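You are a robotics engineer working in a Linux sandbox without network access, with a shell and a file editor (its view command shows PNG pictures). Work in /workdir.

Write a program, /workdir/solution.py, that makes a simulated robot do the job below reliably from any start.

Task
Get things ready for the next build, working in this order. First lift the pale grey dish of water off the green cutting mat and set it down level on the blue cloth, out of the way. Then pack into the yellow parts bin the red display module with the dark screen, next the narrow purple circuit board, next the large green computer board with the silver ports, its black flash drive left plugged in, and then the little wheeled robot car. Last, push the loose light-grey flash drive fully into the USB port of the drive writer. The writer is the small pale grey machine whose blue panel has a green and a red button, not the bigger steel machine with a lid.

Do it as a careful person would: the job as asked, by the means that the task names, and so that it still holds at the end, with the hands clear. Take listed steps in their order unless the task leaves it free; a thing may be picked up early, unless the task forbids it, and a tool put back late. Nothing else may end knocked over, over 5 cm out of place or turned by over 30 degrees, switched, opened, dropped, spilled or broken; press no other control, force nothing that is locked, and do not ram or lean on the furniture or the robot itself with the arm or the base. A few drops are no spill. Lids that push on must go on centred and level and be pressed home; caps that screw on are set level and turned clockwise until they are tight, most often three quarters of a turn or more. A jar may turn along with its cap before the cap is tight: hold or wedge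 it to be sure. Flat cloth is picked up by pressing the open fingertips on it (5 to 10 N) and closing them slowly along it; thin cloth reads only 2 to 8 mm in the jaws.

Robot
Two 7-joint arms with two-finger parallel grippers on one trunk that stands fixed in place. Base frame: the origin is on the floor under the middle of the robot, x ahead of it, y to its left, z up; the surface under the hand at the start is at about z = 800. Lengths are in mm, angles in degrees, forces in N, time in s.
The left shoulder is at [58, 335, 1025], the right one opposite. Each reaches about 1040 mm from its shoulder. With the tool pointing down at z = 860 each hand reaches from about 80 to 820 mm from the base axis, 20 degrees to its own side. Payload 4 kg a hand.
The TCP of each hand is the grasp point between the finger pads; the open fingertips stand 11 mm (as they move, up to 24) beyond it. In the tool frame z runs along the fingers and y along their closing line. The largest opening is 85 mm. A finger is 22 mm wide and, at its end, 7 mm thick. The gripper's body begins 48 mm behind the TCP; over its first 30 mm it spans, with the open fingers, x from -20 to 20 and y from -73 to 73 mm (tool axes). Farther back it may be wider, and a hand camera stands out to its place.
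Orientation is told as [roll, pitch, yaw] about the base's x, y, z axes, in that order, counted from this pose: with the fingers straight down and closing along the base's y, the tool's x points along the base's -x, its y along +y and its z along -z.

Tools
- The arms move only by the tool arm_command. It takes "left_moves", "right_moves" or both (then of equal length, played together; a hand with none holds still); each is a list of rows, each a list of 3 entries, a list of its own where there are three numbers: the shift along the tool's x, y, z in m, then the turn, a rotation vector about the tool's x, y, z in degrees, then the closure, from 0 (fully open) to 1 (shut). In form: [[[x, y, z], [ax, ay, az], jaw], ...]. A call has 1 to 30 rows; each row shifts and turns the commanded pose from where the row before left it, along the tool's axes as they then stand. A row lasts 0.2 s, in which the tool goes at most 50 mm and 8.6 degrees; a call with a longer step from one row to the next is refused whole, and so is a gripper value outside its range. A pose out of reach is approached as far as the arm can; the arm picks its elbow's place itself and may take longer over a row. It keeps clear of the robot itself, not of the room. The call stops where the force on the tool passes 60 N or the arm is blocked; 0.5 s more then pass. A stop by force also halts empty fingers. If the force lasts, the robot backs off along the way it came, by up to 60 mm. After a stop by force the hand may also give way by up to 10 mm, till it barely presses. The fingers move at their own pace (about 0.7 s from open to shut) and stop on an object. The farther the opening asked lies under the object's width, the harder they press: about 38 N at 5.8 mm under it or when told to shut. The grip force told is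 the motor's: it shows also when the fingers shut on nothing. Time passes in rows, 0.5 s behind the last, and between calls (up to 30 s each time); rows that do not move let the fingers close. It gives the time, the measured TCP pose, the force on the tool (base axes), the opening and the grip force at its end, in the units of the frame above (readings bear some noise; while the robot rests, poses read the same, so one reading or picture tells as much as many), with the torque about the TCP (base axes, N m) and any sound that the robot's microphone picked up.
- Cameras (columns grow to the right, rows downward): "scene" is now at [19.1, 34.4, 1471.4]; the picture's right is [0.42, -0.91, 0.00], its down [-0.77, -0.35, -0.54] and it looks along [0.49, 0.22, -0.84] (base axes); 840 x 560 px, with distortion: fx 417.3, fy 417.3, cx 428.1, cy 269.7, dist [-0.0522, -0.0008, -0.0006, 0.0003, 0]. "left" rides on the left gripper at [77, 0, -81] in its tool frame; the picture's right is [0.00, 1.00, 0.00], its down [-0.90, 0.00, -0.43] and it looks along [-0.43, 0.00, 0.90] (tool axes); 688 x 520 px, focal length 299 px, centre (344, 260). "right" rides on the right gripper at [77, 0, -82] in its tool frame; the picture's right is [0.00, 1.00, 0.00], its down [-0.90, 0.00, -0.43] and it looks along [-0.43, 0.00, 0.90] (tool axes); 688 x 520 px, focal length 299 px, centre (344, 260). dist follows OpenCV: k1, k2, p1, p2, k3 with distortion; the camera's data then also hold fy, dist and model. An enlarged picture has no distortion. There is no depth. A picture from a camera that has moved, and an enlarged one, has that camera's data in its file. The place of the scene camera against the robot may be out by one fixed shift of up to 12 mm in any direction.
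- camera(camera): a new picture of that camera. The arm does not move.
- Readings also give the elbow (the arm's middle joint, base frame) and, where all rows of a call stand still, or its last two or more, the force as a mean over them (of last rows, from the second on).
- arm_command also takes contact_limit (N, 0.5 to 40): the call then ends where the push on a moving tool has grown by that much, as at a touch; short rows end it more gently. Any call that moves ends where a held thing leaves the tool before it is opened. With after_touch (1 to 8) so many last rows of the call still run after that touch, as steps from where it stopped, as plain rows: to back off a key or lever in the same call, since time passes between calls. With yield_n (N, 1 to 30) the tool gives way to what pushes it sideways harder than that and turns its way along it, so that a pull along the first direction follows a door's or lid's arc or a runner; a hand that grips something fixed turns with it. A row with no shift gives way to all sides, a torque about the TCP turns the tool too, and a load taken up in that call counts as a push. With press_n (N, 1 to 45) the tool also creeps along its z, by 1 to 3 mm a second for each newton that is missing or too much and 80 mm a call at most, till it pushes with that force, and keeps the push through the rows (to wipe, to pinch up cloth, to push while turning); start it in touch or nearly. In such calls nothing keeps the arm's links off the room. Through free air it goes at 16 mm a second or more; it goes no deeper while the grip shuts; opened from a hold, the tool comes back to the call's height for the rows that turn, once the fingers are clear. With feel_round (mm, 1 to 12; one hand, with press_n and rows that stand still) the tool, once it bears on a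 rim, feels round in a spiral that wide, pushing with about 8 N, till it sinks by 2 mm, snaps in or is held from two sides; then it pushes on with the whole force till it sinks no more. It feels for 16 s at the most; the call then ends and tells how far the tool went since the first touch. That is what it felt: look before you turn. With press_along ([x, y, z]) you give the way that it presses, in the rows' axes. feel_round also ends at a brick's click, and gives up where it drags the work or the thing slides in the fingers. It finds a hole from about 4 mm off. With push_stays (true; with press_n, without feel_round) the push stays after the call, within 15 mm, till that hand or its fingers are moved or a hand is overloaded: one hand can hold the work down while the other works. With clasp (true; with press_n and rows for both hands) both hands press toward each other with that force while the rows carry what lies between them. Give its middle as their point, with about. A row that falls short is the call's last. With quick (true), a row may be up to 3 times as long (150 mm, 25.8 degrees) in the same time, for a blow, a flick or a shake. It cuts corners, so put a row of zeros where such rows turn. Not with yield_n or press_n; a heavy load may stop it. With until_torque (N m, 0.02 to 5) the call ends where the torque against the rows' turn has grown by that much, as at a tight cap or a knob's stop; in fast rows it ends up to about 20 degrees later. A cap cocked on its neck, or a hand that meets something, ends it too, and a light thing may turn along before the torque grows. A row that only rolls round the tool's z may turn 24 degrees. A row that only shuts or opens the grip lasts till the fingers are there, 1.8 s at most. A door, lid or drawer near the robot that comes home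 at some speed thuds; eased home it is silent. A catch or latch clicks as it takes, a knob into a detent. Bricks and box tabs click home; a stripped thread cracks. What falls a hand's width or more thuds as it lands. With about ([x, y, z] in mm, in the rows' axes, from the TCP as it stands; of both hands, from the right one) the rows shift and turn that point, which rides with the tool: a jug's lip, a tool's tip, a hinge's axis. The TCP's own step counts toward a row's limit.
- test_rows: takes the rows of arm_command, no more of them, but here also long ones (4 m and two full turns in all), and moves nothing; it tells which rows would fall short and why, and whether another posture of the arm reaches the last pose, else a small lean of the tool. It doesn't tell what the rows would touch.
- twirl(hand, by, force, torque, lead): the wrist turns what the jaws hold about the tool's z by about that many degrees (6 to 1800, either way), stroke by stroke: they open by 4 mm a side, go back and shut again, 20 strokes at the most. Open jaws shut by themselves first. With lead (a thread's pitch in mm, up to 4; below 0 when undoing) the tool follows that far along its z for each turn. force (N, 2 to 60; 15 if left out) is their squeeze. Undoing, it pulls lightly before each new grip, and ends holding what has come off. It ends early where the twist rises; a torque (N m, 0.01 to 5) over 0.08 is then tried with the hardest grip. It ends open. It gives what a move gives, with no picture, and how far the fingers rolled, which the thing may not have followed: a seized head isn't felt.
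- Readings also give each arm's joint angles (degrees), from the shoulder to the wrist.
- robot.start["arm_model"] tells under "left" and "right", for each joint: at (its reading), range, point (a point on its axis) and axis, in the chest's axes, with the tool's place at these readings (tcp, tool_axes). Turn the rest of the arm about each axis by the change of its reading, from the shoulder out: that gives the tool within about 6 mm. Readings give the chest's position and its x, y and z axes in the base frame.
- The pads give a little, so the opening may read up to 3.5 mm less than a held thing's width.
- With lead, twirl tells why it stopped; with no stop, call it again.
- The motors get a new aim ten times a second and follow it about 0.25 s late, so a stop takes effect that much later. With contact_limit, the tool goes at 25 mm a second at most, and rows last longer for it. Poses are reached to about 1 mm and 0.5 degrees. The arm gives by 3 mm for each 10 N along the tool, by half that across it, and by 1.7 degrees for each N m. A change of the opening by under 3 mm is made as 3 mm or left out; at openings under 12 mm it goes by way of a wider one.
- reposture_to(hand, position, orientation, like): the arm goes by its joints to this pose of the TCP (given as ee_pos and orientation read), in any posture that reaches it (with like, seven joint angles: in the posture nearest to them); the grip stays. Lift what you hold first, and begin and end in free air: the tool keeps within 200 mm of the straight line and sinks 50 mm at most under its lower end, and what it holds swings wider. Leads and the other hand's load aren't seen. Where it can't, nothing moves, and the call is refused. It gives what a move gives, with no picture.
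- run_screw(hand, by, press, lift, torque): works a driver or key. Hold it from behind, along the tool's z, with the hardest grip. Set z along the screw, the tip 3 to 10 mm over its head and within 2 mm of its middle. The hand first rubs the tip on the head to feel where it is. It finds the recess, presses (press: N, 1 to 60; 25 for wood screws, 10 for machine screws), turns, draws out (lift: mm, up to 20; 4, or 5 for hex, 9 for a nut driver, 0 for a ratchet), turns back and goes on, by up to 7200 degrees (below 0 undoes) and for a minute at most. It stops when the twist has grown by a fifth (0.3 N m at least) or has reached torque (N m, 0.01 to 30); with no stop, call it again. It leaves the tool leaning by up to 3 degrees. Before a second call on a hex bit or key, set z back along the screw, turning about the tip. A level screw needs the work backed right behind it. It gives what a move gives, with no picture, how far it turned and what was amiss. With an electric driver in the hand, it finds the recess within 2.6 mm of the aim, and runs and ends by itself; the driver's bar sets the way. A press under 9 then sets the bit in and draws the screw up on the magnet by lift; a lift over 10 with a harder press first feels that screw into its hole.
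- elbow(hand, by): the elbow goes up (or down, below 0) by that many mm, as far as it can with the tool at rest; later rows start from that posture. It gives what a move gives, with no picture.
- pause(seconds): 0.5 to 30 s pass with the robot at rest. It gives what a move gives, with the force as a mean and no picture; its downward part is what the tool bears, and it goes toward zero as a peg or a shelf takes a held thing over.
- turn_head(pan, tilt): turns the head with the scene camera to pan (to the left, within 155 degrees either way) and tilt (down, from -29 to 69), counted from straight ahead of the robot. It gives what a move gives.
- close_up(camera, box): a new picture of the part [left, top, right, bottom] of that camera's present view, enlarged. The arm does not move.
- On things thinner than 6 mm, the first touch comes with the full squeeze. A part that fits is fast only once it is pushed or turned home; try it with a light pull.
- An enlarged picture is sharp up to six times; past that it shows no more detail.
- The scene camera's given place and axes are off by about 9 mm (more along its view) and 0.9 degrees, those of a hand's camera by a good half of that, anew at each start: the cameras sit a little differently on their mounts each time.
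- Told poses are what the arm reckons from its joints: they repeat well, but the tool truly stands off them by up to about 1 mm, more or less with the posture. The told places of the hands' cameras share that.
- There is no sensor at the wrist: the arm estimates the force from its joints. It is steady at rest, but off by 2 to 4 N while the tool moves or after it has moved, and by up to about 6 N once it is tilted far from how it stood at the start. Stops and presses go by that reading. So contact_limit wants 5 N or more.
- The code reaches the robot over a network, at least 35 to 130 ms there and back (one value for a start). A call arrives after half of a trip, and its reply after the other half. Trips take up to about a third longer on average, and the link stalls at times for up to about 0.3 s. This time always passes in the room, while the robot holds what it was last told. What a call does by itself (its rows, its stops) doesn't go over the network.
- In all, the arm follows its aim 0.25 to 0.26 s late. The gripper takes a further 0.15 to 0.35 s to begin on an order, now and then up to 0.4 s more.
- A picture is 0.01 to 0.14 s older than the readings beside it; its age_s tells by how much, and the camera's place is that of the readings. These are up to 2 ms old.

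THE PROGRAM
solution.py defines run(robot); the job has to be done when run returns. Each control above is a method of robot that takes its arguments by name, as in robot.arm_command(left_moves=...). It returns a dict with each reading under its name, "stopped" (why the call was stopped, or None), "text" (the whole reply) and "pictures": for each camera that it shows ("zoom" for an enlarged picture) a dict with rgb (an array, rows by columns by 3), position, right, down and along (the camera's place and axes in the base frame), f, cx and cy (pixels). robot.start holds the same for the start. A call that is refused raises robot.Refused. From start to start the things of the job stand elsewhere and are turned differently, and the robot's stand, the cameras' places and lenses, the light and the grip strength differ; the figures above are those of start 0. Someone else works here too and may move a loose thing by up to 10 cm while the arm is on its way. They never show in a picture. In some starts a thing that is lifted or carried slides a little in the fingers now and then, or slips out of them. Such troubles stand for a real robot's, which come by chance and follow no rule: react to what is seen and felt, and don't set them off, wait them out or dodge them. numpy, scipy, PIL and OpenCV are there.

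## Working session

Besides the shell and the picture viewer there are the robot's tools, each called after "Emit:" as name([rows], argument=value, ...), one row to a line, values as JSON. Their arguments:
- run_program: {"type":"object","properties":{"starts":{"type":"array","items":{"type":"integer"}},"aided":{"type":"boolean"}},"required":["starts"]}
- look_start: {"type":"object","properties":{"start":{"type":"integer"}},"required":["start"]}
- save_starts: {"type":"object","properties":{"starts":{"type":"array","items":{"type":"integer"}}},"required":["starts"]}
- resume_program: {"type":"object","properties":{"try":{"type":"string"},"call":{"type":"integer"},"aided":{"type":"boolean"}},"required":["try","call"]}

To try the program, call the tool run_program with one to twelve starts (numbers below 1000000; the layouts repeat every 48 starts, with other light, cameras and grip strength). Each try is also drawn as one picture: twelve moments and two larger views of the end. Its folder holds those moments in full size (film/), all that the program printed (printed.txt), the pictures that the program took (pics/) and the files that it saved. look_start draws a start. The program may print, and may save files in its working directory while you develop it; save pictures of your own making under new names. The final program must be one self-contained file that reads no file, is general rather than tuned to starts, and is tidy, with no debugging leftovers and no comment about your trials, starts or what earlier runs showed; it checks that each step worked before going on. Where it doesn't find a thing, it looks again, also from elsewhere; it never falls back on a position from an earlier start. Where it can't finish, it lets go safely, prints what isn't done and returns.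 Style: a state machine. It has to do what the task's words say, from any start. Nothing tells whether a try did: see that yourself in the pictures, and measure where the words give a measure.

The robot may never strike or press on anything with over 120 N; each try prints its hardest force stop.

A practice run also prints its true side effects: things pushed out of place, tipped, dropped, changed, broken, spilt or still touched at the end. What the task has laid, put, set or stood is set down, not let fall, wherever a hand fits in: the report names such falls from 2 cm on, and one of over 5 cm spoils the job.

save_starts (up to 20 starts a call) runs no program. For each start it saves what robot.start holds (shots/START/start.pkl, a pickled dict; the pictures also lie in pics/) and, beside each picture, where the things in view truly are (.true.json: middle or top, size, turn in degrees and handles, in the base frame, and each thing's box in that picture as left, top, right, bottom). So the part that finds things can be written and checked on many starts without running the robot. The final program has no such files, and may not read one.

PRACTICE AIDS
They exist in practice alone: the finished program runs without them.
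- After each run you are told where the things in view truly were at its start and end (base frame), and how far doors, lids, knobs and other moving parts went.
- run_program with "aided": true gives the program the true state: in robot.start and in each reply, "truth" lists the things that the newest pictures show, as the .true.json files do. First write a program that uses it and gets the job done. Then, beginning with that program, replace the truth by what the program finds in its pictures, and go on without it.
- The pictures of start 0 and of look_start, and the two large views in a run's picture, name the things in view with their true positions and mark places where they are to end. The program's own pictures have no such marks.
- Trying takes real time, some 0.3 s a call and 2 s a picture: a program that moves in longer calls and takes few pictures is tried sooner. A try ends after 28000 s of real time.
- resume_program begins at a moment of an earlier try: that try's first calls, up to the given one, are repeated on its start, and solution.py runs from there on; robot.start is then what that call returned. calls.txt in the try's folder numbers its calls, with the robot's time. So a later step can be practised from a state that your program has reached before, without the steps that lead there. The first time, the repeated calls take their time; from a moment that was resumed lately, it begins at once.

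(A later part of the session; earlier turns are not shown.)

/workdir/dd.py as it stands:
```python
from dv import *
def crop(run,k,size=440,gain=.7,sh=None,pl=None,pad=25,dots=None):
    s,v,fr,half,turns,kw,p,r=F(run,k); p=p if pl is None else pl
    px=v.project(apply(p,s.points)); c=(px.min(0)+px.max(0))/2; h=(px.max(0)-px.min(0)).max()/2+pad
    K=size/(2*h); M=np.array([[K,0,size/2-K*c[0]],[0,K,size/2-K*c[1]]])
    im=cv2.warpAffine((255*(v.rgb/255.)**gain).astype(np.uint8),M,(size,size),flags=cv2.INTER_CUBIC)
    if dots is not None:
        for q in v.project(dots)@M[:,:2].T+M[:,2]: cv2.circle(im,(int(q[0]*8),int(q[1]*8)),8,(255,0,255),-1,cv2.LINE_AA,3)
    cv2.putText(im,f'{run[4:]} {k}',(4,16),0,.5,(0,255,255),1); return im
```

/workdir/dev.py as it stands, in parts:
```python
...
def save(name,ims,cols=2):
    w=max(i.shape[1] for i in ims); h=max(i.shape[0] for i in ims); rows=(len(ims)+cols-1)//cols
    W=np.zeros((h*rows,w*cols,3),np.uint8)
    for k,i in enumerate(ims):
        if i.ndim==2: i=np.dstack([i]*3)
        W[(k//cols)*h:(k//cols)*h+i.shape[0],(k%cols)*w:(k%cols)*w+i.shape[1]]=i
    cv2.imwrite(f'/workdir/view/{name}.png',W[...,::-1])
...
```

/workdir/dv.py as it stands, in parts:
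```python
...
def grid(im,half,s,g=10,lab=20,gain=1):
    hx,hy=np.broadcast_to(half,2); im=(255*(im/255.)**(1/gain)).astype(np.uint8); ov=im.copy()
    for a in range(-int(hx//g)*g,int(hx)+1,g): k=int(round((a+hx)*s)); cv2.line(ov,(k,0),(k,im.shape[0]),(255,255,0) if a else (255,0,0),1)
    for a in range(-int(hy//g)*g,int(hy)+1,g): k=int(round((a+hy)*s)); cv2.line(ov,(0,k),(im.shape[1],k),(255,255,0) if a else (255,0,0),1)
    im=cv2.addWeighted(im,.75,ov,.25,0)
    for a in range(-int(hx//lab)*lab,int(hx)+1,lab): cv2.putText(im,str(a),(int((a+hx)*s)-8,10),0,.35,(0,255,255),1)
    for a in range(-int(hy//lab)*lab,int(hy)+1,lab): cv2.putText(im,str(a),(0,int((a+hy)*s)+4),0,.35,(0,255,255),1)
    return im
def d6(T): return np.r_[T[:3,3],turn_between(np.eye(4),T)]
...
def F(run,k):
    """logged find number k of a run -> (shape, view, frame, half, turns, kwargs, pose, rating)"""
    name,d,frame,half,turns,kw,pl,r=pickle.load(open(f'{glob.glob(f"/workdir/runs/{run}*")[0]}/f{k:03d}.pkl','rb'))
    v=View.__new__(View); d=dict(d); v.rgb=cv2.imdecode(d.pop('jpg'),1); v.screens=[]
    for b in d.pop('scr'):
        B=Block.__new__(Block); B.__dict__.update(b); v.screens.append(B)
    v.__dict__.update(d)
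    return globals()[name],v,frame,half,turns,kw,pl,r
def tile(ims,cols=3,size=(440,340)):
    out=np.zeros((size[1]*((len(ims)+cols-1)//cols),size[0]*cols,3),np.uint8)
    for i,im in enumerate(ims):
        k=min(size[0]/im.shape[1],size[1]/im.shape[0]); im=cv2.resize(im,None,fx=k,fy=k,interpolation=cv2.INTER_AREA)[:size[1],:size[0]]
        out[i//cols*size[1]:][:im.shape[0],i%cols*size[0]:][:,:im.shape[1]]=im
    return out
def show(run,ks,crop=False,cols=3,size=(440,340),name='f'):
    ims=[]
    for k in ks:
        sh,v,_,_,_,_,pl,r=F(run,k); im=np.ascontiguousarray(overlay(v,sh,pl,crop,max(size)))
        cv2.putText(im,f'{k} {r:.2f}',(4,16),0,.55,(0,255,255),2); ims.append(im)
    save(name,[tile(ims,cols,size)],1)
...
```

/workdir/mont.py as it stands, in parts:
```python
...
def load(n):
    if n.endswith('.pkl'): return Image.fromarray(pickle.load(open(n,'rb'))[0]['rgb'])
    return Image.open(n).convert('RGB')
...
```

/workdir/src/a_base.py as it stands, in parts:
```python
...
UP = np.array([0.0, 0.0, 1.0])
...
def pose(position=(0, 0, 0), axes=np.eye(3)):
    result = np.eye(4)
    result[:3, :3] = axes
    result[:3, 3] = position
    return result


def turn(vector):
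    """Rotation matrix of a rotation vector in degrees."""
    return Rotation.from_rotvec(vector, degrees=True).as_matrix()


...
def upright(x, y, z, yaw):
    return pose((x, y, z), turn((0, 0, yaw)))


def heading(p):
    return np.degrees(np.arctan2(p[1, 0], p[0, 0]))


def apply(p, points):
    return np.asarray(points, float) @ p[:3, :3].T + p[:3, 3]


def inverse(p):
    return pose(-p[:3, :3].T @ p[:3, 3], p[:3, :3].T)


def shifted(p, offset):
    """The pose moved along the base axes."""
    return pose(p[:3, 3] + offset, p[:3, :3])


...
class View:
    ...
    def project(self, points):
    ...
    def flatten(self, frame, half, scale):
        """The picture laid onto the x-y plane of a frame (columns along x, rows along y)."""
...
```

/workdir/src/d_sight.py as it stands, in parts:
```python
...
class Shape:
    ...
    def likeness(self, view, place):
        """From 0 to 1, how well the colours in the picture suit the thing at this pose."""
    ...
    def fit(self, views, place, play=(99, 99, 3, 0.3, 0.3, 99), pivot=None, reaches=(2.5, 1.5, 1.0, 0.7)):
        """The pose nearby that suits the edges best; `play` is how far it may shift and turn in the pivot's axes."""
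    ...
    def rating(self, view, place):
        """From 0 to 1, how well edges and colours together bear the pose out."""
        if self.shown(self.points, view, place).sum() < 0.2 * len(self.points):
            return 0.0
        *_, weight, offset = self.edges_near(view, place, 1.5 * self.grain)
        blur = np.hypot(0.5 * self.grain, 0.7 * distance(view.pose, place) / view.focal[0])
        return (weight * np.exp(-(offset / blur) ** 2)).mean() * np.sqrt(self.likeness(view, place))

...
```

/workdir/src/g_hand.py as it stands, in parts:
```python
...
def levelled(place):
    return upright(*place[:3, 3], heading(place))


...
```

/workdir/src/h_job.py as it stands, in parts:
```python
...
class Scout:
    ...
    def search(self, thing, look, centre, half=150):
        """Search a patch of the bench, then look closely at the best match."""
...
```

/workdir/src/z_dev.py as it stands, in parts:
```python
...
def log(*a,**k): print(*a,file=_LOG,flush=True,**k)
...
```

View /workdir/view/f.png

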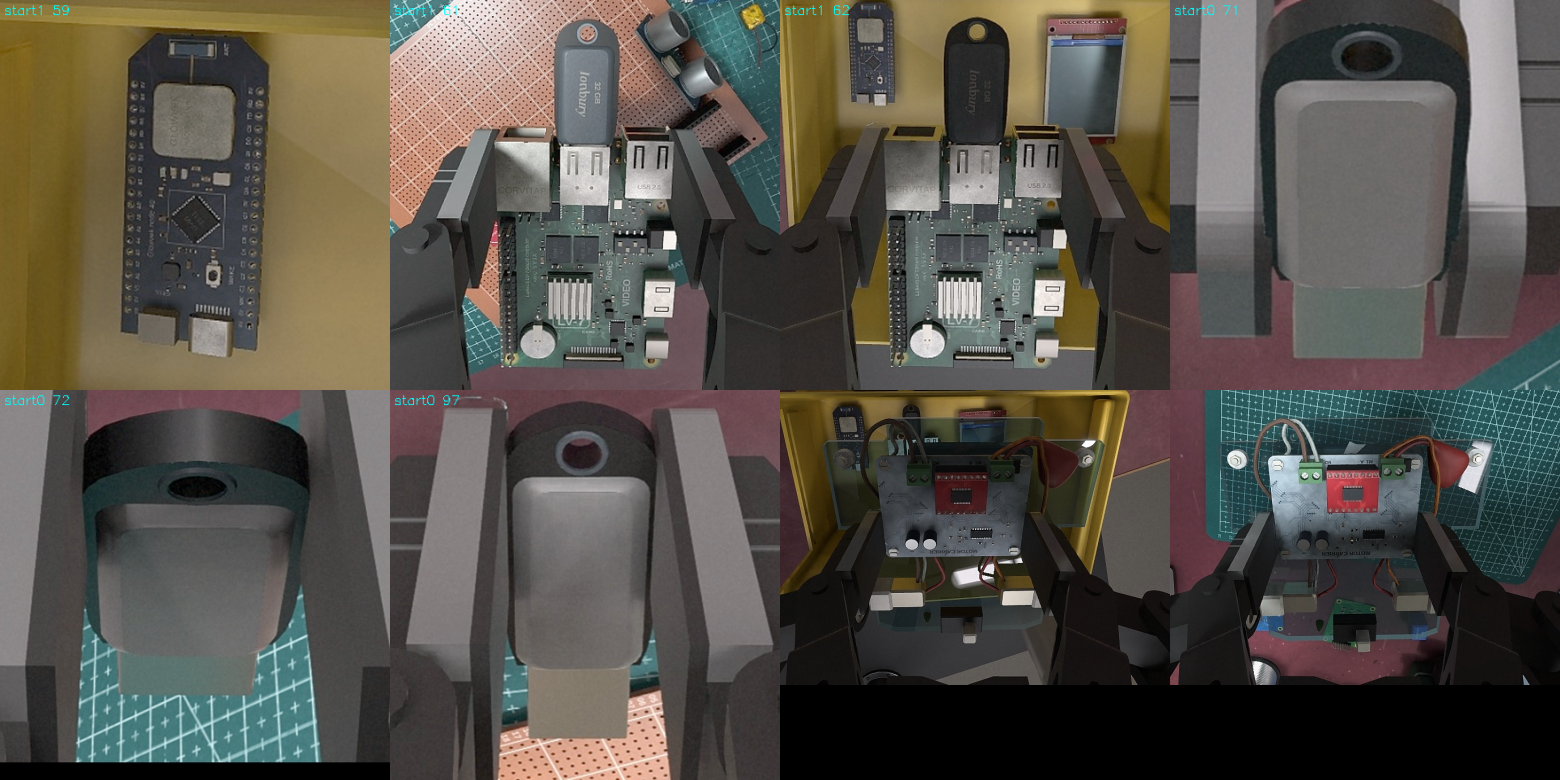

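```bash
cd /workdir; sed -i 's|{glob.glob(f"/workdir/runs/{run}\*")\[0\]}/f{k|/workdir/runs/{run}/f{k|' dv.py; grep -n "def F" -A2 dv.py | cut -c1-140; python - <<'E'
from dd import *
ims=[crop('017_start1',59),crop('017_start1',62),crop('017_start18',81),crop('017_start18',83)]
for k in (63,65,67): ims.append(F('017_start1',k)[1].rgb)
ims.append(F('017_start1',66)[1].rgb)
save('f',[tile(ims,4,(390,390))],1)
E
```

```text
54:def F(run,k):
55-    """logged find number k of a run -> (shape, view, frame, half, turns, kwargs, pose, rating)"""
56-    name,d,frame,half,turns,kw,pl,r=pickle.load(open(f'/workdir/runs/{run}/f{k:03d}.pkl','rb'))
```

View /workdir/view/f.png

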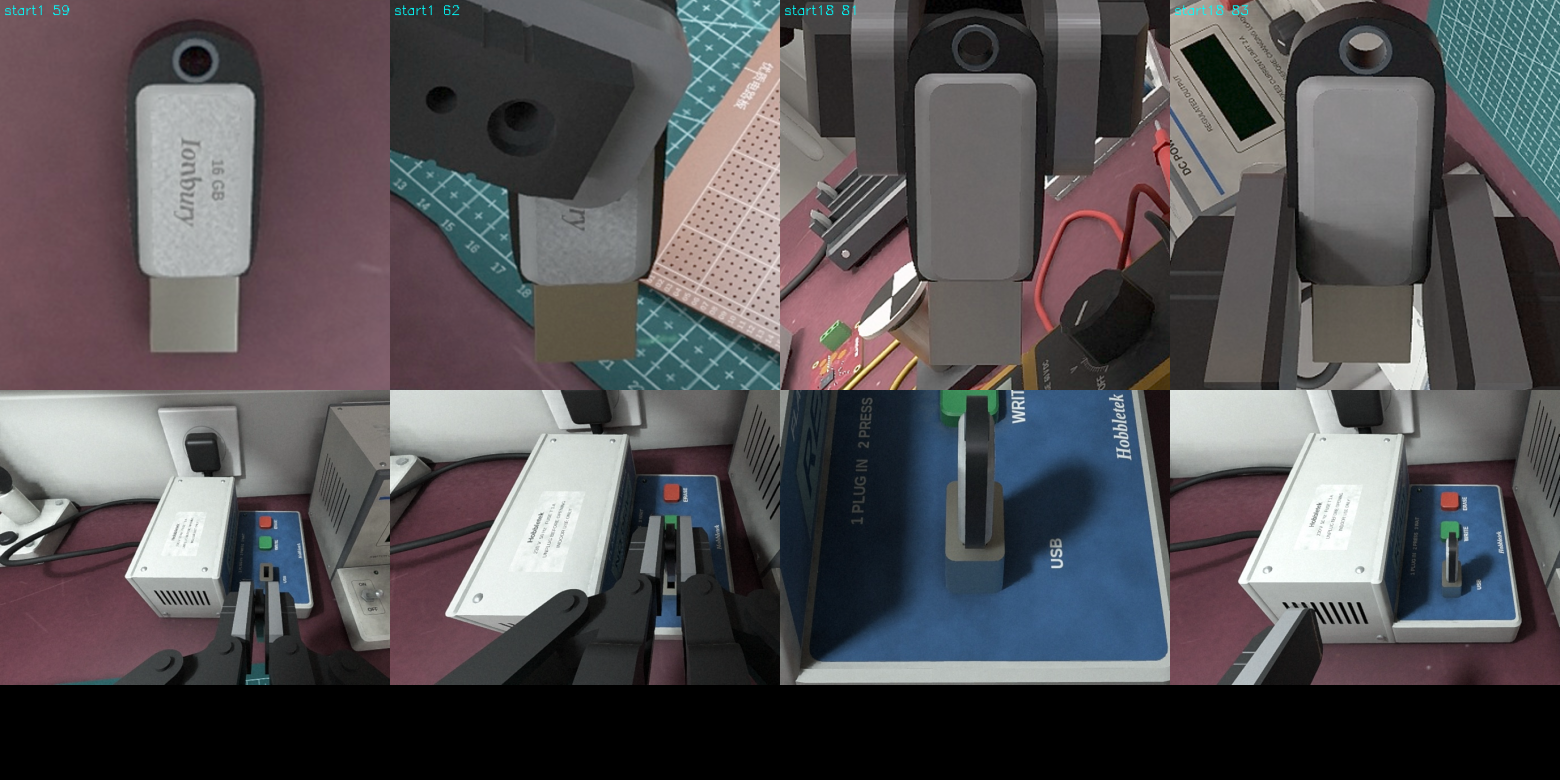

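```bash
cd /workdir; ls runs/017_start35/film; tail -3 runs/017_start35/calls.txt | cut -c1-200; R=1 ./lg 017_start35 '== plan flash' 34 50 | grep -v "find#.*r 0.[0-3]"; grep -n "left the tool" runs/017_start*/log.txt | cut -c1-150
```

```text
00_0s.png
01_50s.png
02_98s.png
03_184s.png
04_292s.png
05_458s.png
06_672s.png
07_834s.png
08_1030s.png
09_1342s.png
10_1650s.png
11_1978s.png
1042 1970.0 s close_up
1043 1972.4 s close_up
1044 1977.7 s arm_command
242 t509 r 25 P 466 -83 1012 O 67 39 -32 F -1 -0 3 w 33 
 find#118 DRIVE r 0.53 502 2 975 91 49 -19 | rel 0 -1 2 -0 -0 0.2
 find#119 DRIVE r 0.44 505 2 973 89 43 -25 | rel 4 -1 4 0 3 0.5
 find#120 DRIVE r 0.40 498 1 979 94 57 -12 | rel -3 -1 -1 0 -2 -0.4
244 t512 r 7 P 479 -44 997 O 67 39 -33 F -0 0 1 w 33 
245 t516 r 13 CL P 487 -22 990 O 67 39 -33 F -1 -0 1 w 33 
246 t517 r 4 P 487 -22 990 O 67 39 -32 F -1 -0 1 w 17 
247 t519 l 4 P 503 21 976 O -66 37 34 F 3 2 -2 w 25 
248 t521 l 8 P 491 52 987 O -66 37 34 F 2 2 -2 w 25 
249 t524 l 9 P 475 96 1003 O -66 37 34 F 3 2 -3 w 25 
250 t530 l 27 P 268 539 1091 O -0 0 -179 F 1 0 -1 w 25 
== dispatch flash drive call 250
 find#125 DRIVE r 0.43 501 2 975 90 50 -20 | rel -0 -0 0 -0 -0 -0.9
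 find#126 DRIVE r 0.58 509 8 974 96 51 -8 | rel 9 4 0 -0 -2 6.1
== hand_over flash drive call 251
252 t532 r 3 P 477 -30 996 O 65 38 -35 F -0 2 1 w 17 
 find#127 DRIVE r 0.63 497 -5 991 98 46 -10 | rel -10 7 0 1 -2 3.1
254 t534 l 4 P 268 539 1091 O -0 0 -179 F 1 0 -2 w 33 
255 t540 l 27 P 483 76 1012 O -68 31 28 F 3 1 -2 w 33 
 find#128 DRIVE r 0.65 494 -12 980 -74 17 49 | rel 0 9 -1 -0 2 8.8
257 t542 l 7 P 491 35 985 O -68 40 29 F 2 3 -2 w 33 
258 t546 l 13 CL P 498 12 977 O -68 40 30 F 3 3 -3 w 33 
259 t547 l 4 P 497 12 977 O -68 40 30 F 2 3 -4 w 16 
260 t549 r 4 P 477 -30 996 O 65 38 -35 F -2 -0 1 w 25 
261 t551 r 7 P 465 -60 1007 O 65 38 -35 F -1 1 1 w 25 
262 t553 r 8 P 450 -105 1024 O 65 38 -35 F -1 1 0 w 25 
263 t557 r 19 P 269 -539 1089 O -0 -0 180 F -2 2 1 w 25 
== dispatch flash drive call 263
 find#129 DRIVE r 0.70 495 -11 981 -76 20 47 | rel 0 -0 0 -0 3 0.3
== hand_over flash drive call 264
runs/017_start35/log.txt:558:439 t956 arm r 8  P 436.3 51.7 905.3 O -0.3 -53.0 -10.2 F -1.5 1.1 2.8 w 0.0 Q 51 45 -33 105 84 77 38 STOP  row 6 (right 
runs/017_start35/log.txt:560:!! TROUBLE the right arm was stopped on its way: stopped in row 6 (right hand): the held thing left the tool; the command
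runs/017_start4/log.txt:90:90 t188 arm l 13  P 640.5 19.8 879.0 O 0.1 22.1 102.2 F -0.4 1.4 -0.3 w 38.8 Q 3 52 -34 69 11 51 49 STOP  row 8 (left hand)
runs/017_start4/log.txt:237:199 t429 arm r 29  P 709.8 -88.3 907.7 O -37.1 17.6 80.2 F -0.5 -0.6 -1.5 w 0.0 Q 57 55 45 72 1 44 -128 STOP  row 14 (righ
runs/017_start4/log.txt:238:!! TROUBLE the right arm was stopped on its way: stopped in row 14 (right hand): the held thing left the tool; the command
runs/017_start4/log.txt:442:315 t727 arm l 8 {'press_n': 22, 'press_along': [-0.5828286229167297, 0.14045843380136147, 0.8003638077043767]} P 813.5 72
```

View /workdir/runs/017_start35/film.png

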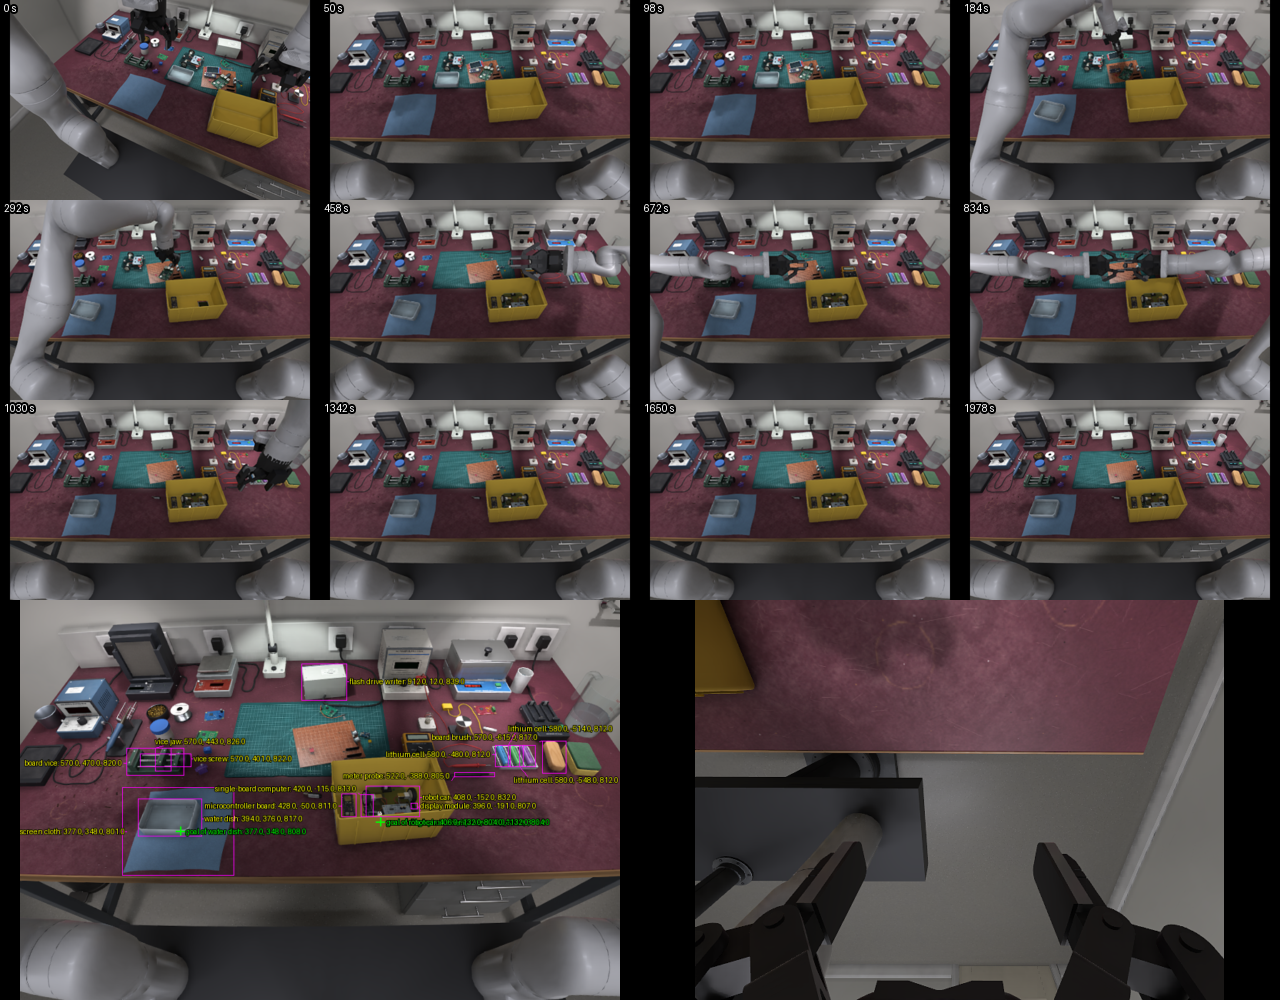

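```bash
cd /workdir; sed -n '558,600p' runs/017_start35/log.txt | grep "find#" | cut -c1-90 | head -8; grep -c "== hand_over" runs/017_start35/log.txt;  sed -n '442,500p' runs/017_start4/log.txt | grep "find#" | cut -c1-90 | head -8; python - <<'E'
from dd import *
import re
ims=[]
for run,a in (('017_start35',560),('017_start4',442)):
    L=[l for l in open(f'/workdir/runs/{run}/log.txt').readlines()[a:] if 'DRIVE' in l][:4]
    for l in L:
        k=int(re.search(r'#(\d+)',l)[1]); sh,v,fr,half,turns,kw,pl,r=F(run,k)
        im=(255*(v.rgb/255.)**.75).astype(np.uint8).copy()
        for q in v.project(apply(pl,sh.points))[::4]: cv2.circle(im,(int(q[0]),int(q[1])),1,(255,0,255),-1)
        cv2.putText(im,f'{run[4:]} {k} {r:.2f}',(4,26),0,.8,(0,255,255),2); ims.append(im)
save('f',[tile(ims,4,(390,280))],1)
E
```

```text
   find#194 WRITER call 443 r 0.64 905.5 10.7 800.0 -0.0 -0.0 96.7 | rel -0.1 0.2 -0.0 -0.
   find#195 WRITER call 444 r 0.64 905.6 10.5 800.0 -0.0 -0.0 96.7 | rel -0.3 -0.1 0.0 -0.
   find#196 DRIVE call 445 r 0.45 458.3 37.0 804.0 -0.0 -0.0 83.3 | rel 5.2 -11.6 0.0 -0.0
   find#197 DRIVE call 446 r 0.43 458.3 37.4 804.0 -0.0 -0.0 83.2 | rel 0.4 0.0 0.0 -0.0 -
   find#198 DRIVE call 450 r 0.36 419.3 -102.2 804.0 -0.0 -0.0 11.4 | rel -33.9 -150.8 0.0
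   find#199 DRIVE call 451 r 0.24 419.3 -101.8 804.0 0.0 0.0 10.9 | rel 0.1 0.3 0.0 0.0 0.
   find#200 DRIVE call 453 r 0.48 458.3 36.8 804.0 -0.0 -0.0 83.2 | rel 128.3 -93.2 0.0 -0
   find#201 DRIVE call 454 r 0.42 458.3 37.2 804.0 -0.0 -0.0 83.1 | rel 0.4 0.0 0.0 -0.0 -
16
   find#183 WRITER call 322 r 0.74 857.2 22.2 800.0 0.1 -0.0 -96.8 | rel 2.7 0.2 0.0 0.1 -
   find#184 WRITER call 323 r 0.74 857.2 22.2 800.1 0.1 -0.0 -96.8 | rel 0.0 -0.0 0.0 0.1 
   find#185 DRIVE call 324 r 0.24 916.1 21.6 804.0 -0.0 0.0 -94.3 | rel 82.7 -41.2 -0.0 -0
   find#186 DRIVE call 328 r 0.37 877.6 7.4 804.0 0.0 0.0 81.4 | rel 44.2 -55.4 -0.0 0.0 0
   find#187 DRIVE call 329 r 0.23 877.8 7.4 804.0 0.0 0.0 81.9 | rel 0.0 -0.2 -0.0 0.0 -0.
   find#188 DRIVE call 331 r 0.33 803.5 107.0 804.0 0.0 -0.0 -38.3 | rel -46.5 -23.0 0.0 0
   find#189 DRIVE call 332 r 0.34 803.4 107.0 804.0 0.0 0.0 -37.7 | rel -0.0 -0.1 -0.0 0.0
   find#190 DRIVE call 333 r 0.26 920.0 -9.8 804.0 0.0 0.0 -177.7 | rel 70.0 120.2 0.0 0.0
```

View /workdir/view/f.png

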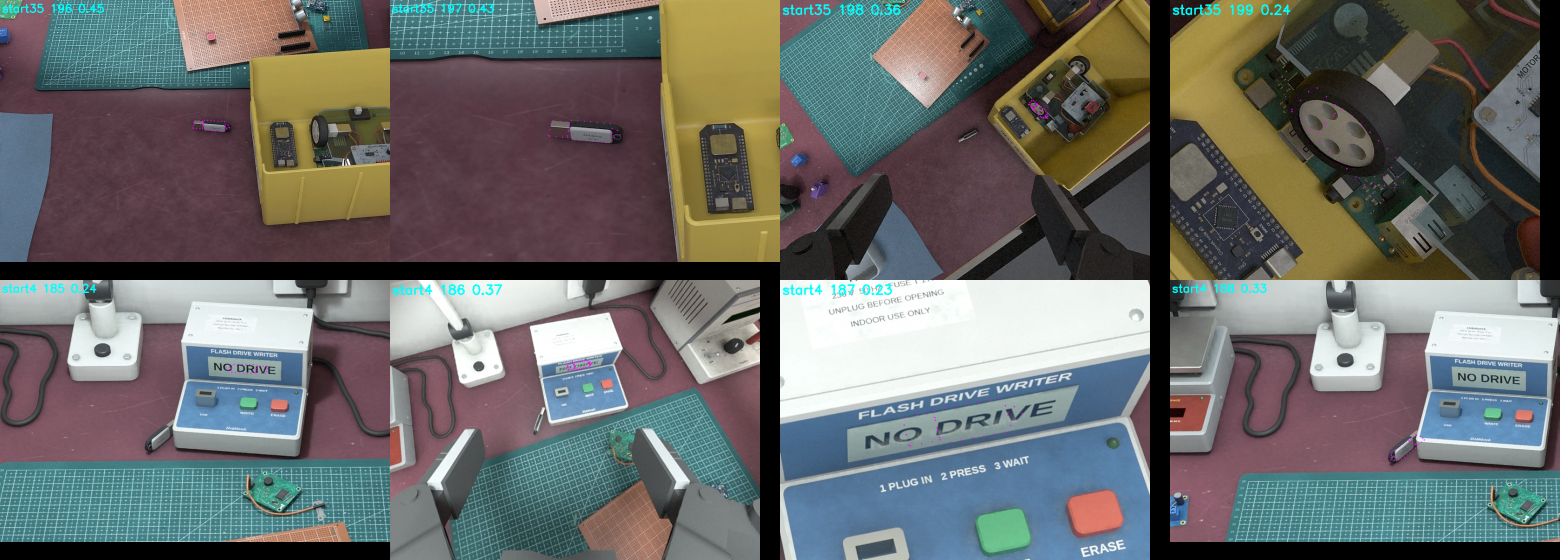

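```bash
cd /workdir; for s in 0 1 4 6 18 35; do echo "-- $s"; awk '/== deliver dish/,/== advance dish/' runs/017_start$s/log.txt | grep "CLOTH\|DISH\|watch \|STOP\|TROUBLE" | sed 's/ call [0-9]*//; s/| rel.*//; s/ -\?0\.[0-9] -\?0\.[0-9] / /g; s/{.contact_limit.: 6.0}//; s/ Q .*//' | cut -c1-120 | head -12; done; grep -n "TROUBLE" -B3 runs/017_start35/log.txt | head -10 | cut -c1-140
```

```text
-- 0
   find#26 DISH r 0.57 375.4 343.2 873.3 179.8 
   find#27 CLOTH r 0.66 374.9 342.9 800.0 91.6 
79 t169 arm l 26  P 416.2 342.6 838.8 O -89.9 F -0.7 -1.0 0.0 w 3.0
   find#28 DISH r 0.69 373.2 342.9 801.3 175.5 
== watch dish of water real 283
   watch | 373.6 343.1 801.3 173.7 | 373.1 342.9 801.3 172.5 | 373.0 342.7 801.3 173.3
   find#29 DISH r 0.69 373.7 343.6 801.5 168.1 
   find#30 DISH r 0.69 374.1 343.7 801.6 166.8 
   find#31 DISH r 0.59 374.6 342.0 872.5 166.7 
   find#32 DISH r 0.59 375.4 341.8 872.6 166.6 
   find#33 CLOTH r 0.64 374.9 343.0 800.0 91.6 
104 t208 arm l 26  P 414.8 335.3 846.1 O -103.2 F 0.7 w 3.0
-- 1
   find#28 DISH r 0.55 378.1 345.8 874.1 179.4 
   find#29 CLOTH r 0.69 377.4 346.0 800.0 -178.9 
92 t225 arm l 26  P 420.2 344.1 839.0 O -1.0 -0.7 -89.8 F 2.1 1.4 0.2 w 2.8
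   find#30 DISH r 0.68 377.5 344.4 801.2 175.3 
== watch dish of water real 285
   watch | 377.5 344.6 801.3 173.3 | 377.0 344.2 801.2 172.7 | 377.5 344.6 801.2 173.1
-- 4
   find#26 DISH r 0.60 328.8 342.6 872.3 179.5 
   find#27 CLOTH r 0.62 328.1 343.1 800.0 91.5 
71 t151 arm l 26  P 369.7 342.3 839.2 O -1.8 0.1 -90.4 F 1.0 w 2.8
   find#28 DISH r 0.62 327.2 343.6 802.9 0.3 -1.4 178.9 
== watch dish of water real 231
   watch | 327.2 343.7 803.0 0.3 -1.4 178.9 | 327.2 343.7 803.0 0.3 -1.4 179.0 | 327.2 343.7 803.0 0.3 -1.4 178.9
-- 6
   find#26 DISH r 0.60 326.2 296.6 871.6 -180.0 
   find#27 CLOTH r 0.65 325.6 297.5 800.0 -88.8 
75 t164 arm l 26  P 367.5 296.9 838.0 O -90.4 F -1.2 0.7 1.8 w 2.9
   find#28 DISH r 0.67 326.0 298.3 801.5 179.5 
== watch dish of water real 271
   watch | 325.9 298.1 801.5 179.5 | 325.9 297.7 801.5 179.5 | 325.8 297.3 801.5 179.5
-- 18
   find#26 DISH r 0.60 377.6 347.4 873.6 -179.8 
   find#27 CLOTH r 0.62 377.0 347.5 800.0 -179.1 
81 t174 arm l 26  P 420.2 347.0 840.6 O -1.3 0.0 -89.6 F 1.1 w 2.9
   find#28 DISH r 0.51 378.1 345.5 803.7 -175.6 
== watch dish of water real 281
   watch | 378.2 345.1 803.7 -174.0 | 378.2 345.6 803.7 -172.8 | 378.5 346.0 803.6 -172.7
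   find#29 DISH r 0.62 377.4 345.3 802.0 -169.7 
   find#30 DISH r 0.68 377.6 344.5 801.8 -169.6 
   find#31 DISH r 0.60 378.1 343.1 871.1 2.2 0.4 -170.0 
   find#32 DISH r 0.61 377.2 346.9 872.3 -169.5 
   find#33 CLOTH r 0.62 377.0 347.5 800.0 -179.1 
106 t213 arm l 26  P 420.5 355.9 839.4 O -1.6 0.1 -79.4 F 1.2 w 2.9
-- 35
   find#26 DISH r 0.45 377.0 346.2 870.3 -1.1 -0.7 179.5 
   find#27 CLOTH r 0.68 377.9 346.2 800.0 -89.3 
75 t150 arm l 26  P 417.2 345.1 842.6 O -1.1 -0.3 -90.7 F -0.1 1.2 -0.3 w 2.7
   find#28 DISH r 0.45 377.9 345.9 803.4 4.7 1.4 175.8 
== watch dish of water real 264
   watch | 378.2 345.8 803.3 4.7 1.5 174.1 | 377.8 345.7 803.4 4.7 1.5 173.8 | 377.4 345.6 803.4 4.6 1.5 173.1
104-== verify display module call 106 real 562
105-107 t211 arm l 4  P 372.3 -184.7 971.7 O -18.5 14.4 -2.0 F 2.6 0.6 -1.7 w 84.8 Q  
106-   find#38 DISPLAY call 108 r 0.29 394.4 -188.4 808.2 8.0 8.1 -176.5 | rel 4.4 -1.7 -3.5 -5.1 5.4 -1.0 0.4s
107:!! TROUBLE the display module is not made out where it was set down
--
229-== verify robot car call 192 real 1296
230-193 t386 arm l 4  P 400.6 -152.4 980.3 O -3.5 12.0 3.5 F 1.4 0.9 -1.6 w 85.3 Q  
231-   find#91 CAR call 194 r 0.27 407.7 -150.9 822.8 -3.6 4.7 -172.9 | rel 0.7 4.5 0.3 -3.2 -2.2 2.4 0.4s
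232:!! TROUBLE the robot car is not made out where it was set down
--
```

```bash
cd /workdir; python - <<'E'
from dv import *
show('017_start35',[28,38,91],crop=True,cols=3,size=(520,400))
for k in (28,38,91):
    sh,v,fr,half,turns,kw,pl,r=F('017_start35',k)
    p2=sh.fit([v],fr,play=(99,99,3,1,1,99))
    print(k,d6(fr),d6(pl),r,sh.likeness(v,pl),'| local',d6(p2),sh.rating(v,p2))
E
for s in 0 1 4 6 18 35; do awk '/== verify/{on=1} on&&/find#/{printf "%s %s; ", $2, $6; on=0}' runs/017_start$s/log.txt; echo; done
```

```text
28 [378.2  345.46 805.41   0.     0.   179.37] [377.91 345.92 803.37   4.74   1.39 175.77] 0.45273163371884856 0.7978002507044095 | local [378.3  345.58 804.88  -0.34  -0.92 176.77] 0.33165822349512813
38 [ 398.87 -189.79  811.74   -0.     -0.   -175.85] [ 394.4  -188.39  808.24    8.03    8.13 -176.49] 0.2851542036054012 0.263175648190503 | local [ 398.54 -189.03  813.56   -0.64   -0.52 -177.46] 0.19400852328552703
91 [ 408.03 -146.33  822.48   -0.     -0.   -175.37] [ 407.69 -150.87  822.75   -3.57    4.74 -172.91] 0.26522031268074364 0.43191532292765483 | local [ 408.27 -146.71  821.47   -0.03   -0.38 -174.92] 0.22431986238083168
DISH 0.69; DISH 0.35; DISPLAY 0.49; PURPLE_BOARD 0.62; GREEN_BOARD 0.56; CAR 0.51; 
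DISH 0.68; DISPLAY 0.64; PURPLE_BOARD 0.57; GREEN_BOARD 0.65; CAR 0.43; 
DISH 0.62; DISPLAY 0.72; PURPLE_BOARD 0.62; GREEN_BOARD 0.63; CAR 0.64; 
DISH 0.67; DISPLAY 0.61; 
DISH 0.51; DISH 0.67; DISPLAY 0.61; PURPLE_BOARD 0.61; GREEN_BOARD 0.49; CAR 0.32; 
DISH 0.45; DISPLAY 0.29; PURPLE_BOARD 0.64; GREEN_BOARD 0.56; CAR 0.27; 
```

View /workdir/view/f.png

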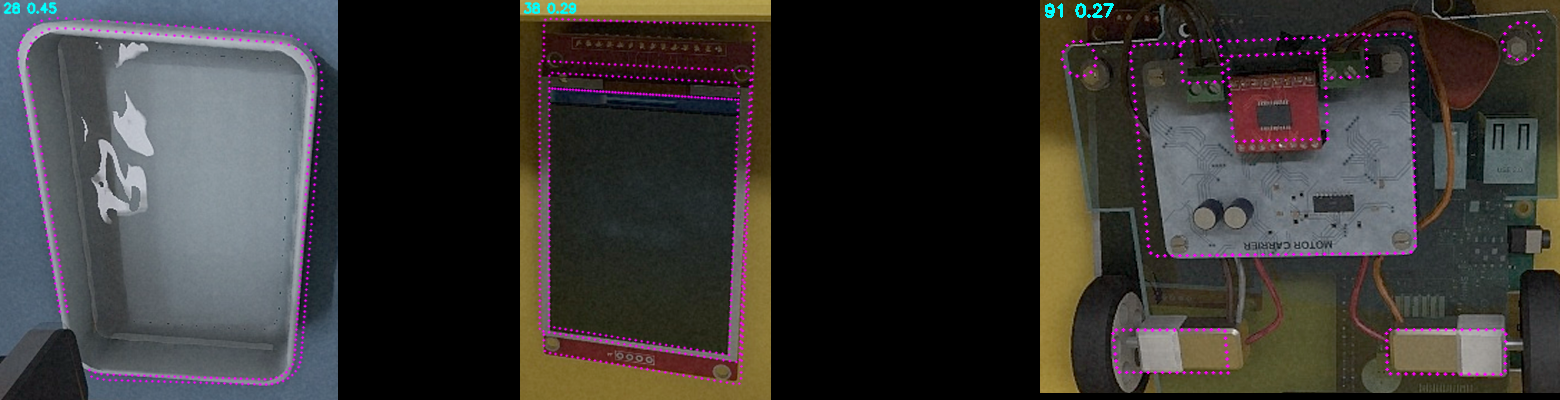

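```bash
cd /workdir; python - <<'E'
import json,glob,collections
S=collections.defaultdict(collections.Counter)
for s in range(48):
    seen=set()
    for f in glob.glob(f'shots/{s}/pics/*.true.json'):
        for t in json.load(open(f))['things']:
            k=(t['name'],tuple(t.get('size',())))
            if k not in seen and any(w in t['name'] for w in ('dish','display','micro','single','car','drive','parts bin','cloth')): seen.add(k); S[t['name']][k[1]]+=1
for n,c in S.items(): print(n,dict(c.most_common(6)))
E
python - <<'E'
from dv import *
for run,k in (('017_start35',26),('017_start35',28),('017_start0',28),('017_start4',28)):
    sh,v,fr,half,turns,kw,pl,r=F(run,k)
    best=[]
    for dz in (-8,-4,0,4,8):
        p=sh.fit([v],shifted(levelled(pl),dz*UP),play=(99,99,20,5,5,99),reaches=(4,2.5,1.5,1,.7)) if 0 else sh.fit([v],shifted(upright(*pl[:3,3],heading(pl)),dz*UP),play=(99,99,20,5,5,99),reaches=(4,2.5,1.5,1,.7))
        best.append((round(sh.rating(v,p),2),d6(p).round(1).tolist()))
    print(run,k,max(best))
E
```

```text
water dish {(86.0, 125.0, 32.0): 48}
screen cloth {(): 48}
display module {(86.0, 50.0, 13.0): 48}
microcontroller board {(65.0, 28.0, 15.0): 48}
single-board computer {(58.0, 19.0, 90.0): 48}
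robot car {(132.0, 125.0, 31.0): 48}
flash drive writer {(130.0, 148.0, 78.0): 48}
parts bin {(150.0, 235.0, 125.0): 43}
flash drive {(17.0, 7.0, 46.0): 14}
motor driver module {(18.0, 21.0, 4.0): 6}
017_start35 26 (np.float64(0.58), [378.0, 346.3, 869.5, -4.0, -1.0, 179.2])
017_start35 28 (np.float64(0.7), [377.4, 344.9, 801.8, 0.2, -0.7, 175.1])
017_start0 28 (np.float64(0.7), [373.2, 342.9, 801.3, 0.0, -0.7, 175.5])
017_start4 28 (np.float64(0.62), [327.2, 343.6, 803.0, 0.6, -1.4, 179.0])
```

```bash
cd /workdir; python - <<'E'
from dd import *
ims=[]
for run,k in (('017_start1',59),('017_start18',83)):
    sh,v,fr,half,turns,kw,pl,r=F(run,k)
    print(d6(inverse(pl)@v.pose)[:3])
    ims.append(grid(v.flatten(pl@pose((0,0,5.7)),(26,11),15)[0],(26,11),15,g=2,lab=4,gain=1.6))
sh,v,fr,half,turns,kw,pl,r=F('017_start1',67)
pl=pl@pose((0,0,17),turn((0,-90,0)))@pose(axes=turn((0,0,0)))
print(d6(inverse(pl)@v.pose)[:3])
ims.append(cv2.resize(v.rgb[0:330,200:420],None,fx=2,fy=2,interpolation=cv2.INTER_CUBIC))
out=np.zeros((670,1230,3),np.uint8); out[:331,:781]=ims[0]; out[335:666,:781]=ims[1]; out[:660,790:]=ims[2]
save('f',[out],1)
E
```

```text
[-83.71  -3.94 164.7 ]
[-63.01  -1.35  97.55]
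[159.71   2.69 119.88]
```

View /workdir/view/f.png

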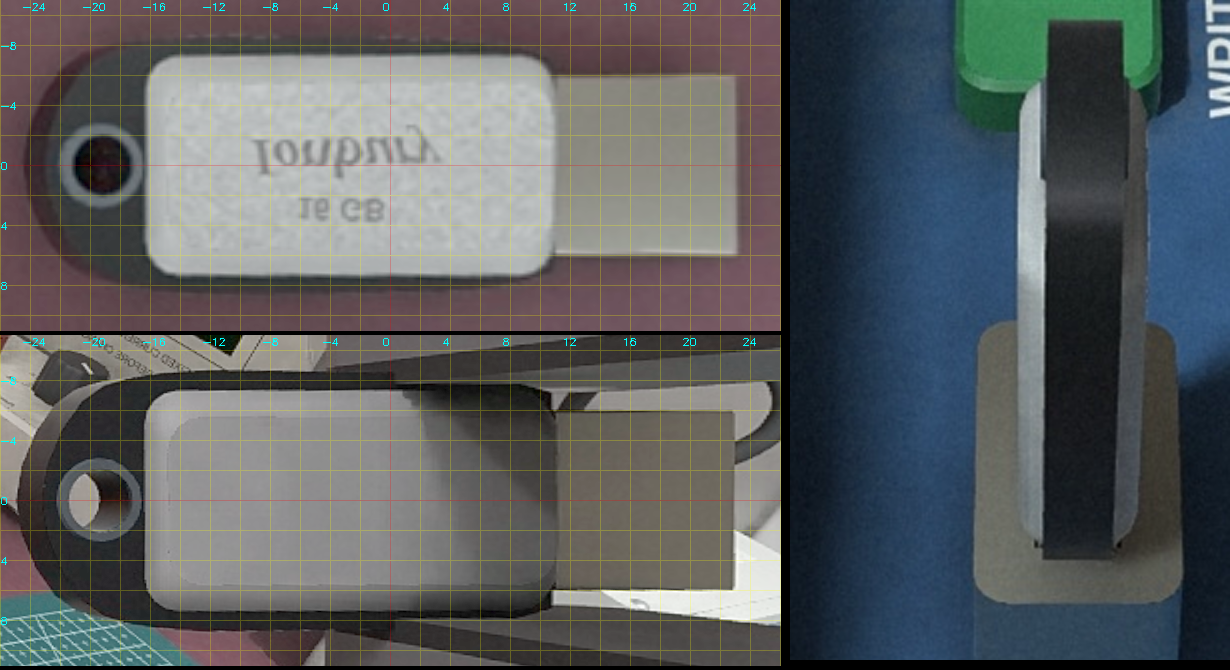

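```bash
cd /workdir; ./lg 017_start18 '== deliver robot car' 22; awk '{for(i=1;i<=NF;i++) if($i=="F"){f=sqrt($(i+1)^2+$(i+2)^2+$(i+3)^2); if(f>6) print FILENAME,$1,$2,$4,$5,"P",$(i-7),$(i-6),$(i-5),"F",$(i+1),$(i+2),$(i+3)}}' runs/017_start{18,35,6,1}/log.txt | head -12;  python - <<'E'
import cv2,numpy as np,glob
from dev import save
fs=sorted(glob.glob('/workdir/runs/017_start18/film/*.png')); print([f[-9:] for f in fs])
ims=[cv2.resize(cv2.imread(f)[190:400,450:720,::-1],None,fx=1,fy=1) for f in fs[6:]]
save('f',[np.hstack(ims)],1)
E
```

```text
== deliver robot car call 205
206 t434 l 26 P 359.0 -259.3 982.3 O 4.8 6.5 161.8 F 2.9 -0.5 -0.4 w 66.1 
 find#67 CAR r 0.45 344.8 -265.4 946.9 -4.0 -1.7 -18.7 | rel -0.9 -0.5 -1.4 0.2 -2.5 -0.5
 find#68 BIN r 0.45 353.5 -250.7 800.5 0.0 0.0 161.8 | rel -2.0 -0.4 0.0 0.0 0.0 -0.1
210 t437 l 3 P 361.6 -259.7 982.6 O 5.5 4.3 162.3 F 1.7 0.0 -0.5 w 66.1 
 find#69 CAR r 0.46 346.5 -266.0 947.4 -4.0 0.0 -18.1 | rel 0.5 0.1 -0.4 0.4 -0.5 0.0
 find#70 BIN r 0.46 353.6 -250.7 800.4 0.0 0.0 161.8 | rel -2.1 -0.7 0.0 0.0 0.0 -0.1
214 t440 l 3 P 362.9 -260.9 972.8 O 5.6 3.9 162.3 F 1.8 0.5 -1.4 w 66.1 
215 t446 l 30 CL P 362.5 -260.1 858.6 O 5.4 3.5 162.3 F 0.2 -0.3 -1.6 w 66.1 
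216 t448 l 18 CL P 362.0 -260.4 857.1 O 5.3 3.5 162.3 F 0.2 0.1 0.2 w 66.1 TOUCH 6
217 t450 l 4 P 362.0 -260.5 857.1 O 5.3 3.5 162.3 F 0.5 -0.3 1.2 w 78.5 
218 t453 l 13 P 362.1 -260.2 982.0 O 5.3 3.5 162.3 F 0.5 0.1 0.4 w 78.5 
== verify robot car call 218
219 t455 l 4 P 362.2 -260.1 982.0 O 5.3 3.5 162.3 F 0.6 0.1 0.5 w 85.1 
 find#71 CAR r 0.32 346.5 -265.6 818.1 3.5 0.2 -19.2 | rel -0.3 0.8 -4.0 3.4 0.8 -1.1
== advance robot car call 220
== plan flash drive call 220
221 t465 l 23 P 268.4 539.7 1089.0 O 0.1 0.0 -179.8 F 0.3 0.4 0.5 w 85.1 
== grasp flash drive call 221
222 t467 r 4 P 269.4 -540.4 1090.9 O 0.2 0.0 -180.0 F -0.3 -0.2 0.0 w 33.7 
223 t472 r 23 P 732.3 -230.5 900.4 O -0.2 -10.2 20.0 F 0.0 0.2 -0.7 w 33.7 
 find#72 DRIVE r 0.77 748.9 -228.8 801.9 -0.1 0.3 20.2 | rel 0.9 -2.8 -2.1 -0.0 0.3 0.2
runs/017_start18/log.txt 203 t425 l 4 P 713.2 195.3 838.4 F 2.0 1.2 7.8
runs/017_start35/log.txt 388 t831 l 7 P 499.3 36.4 987.5 F 4.1 3.6 -3.1
runs/017_start35/log.txt 415 t890 l 13 P 504.0 12.7 984.0 F 4.2 3.0 -3.2
runs/017_start1/log.txt 167 t393 l 4 P 714.0 168.2 838.6 F -1.5 0.6 7.3
runs/017_start1/log.txt 212 t512 l 8 P 877.6 -106.3 877.8 F -8.0 4.6 15.4
runs/017_start1/log.txt 213 t514 l 8 P 876.9 -106.5 876.8 F -12.2 8.0 21.8
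['00_0s.png', '1_32s.png', '2_71s.png', '_106s.png', '_150s.png', '_213s.png', '_271s.png', '_380s.png', '_528s.png', '_666s.png', '_790s.png', '_906s.png']
```

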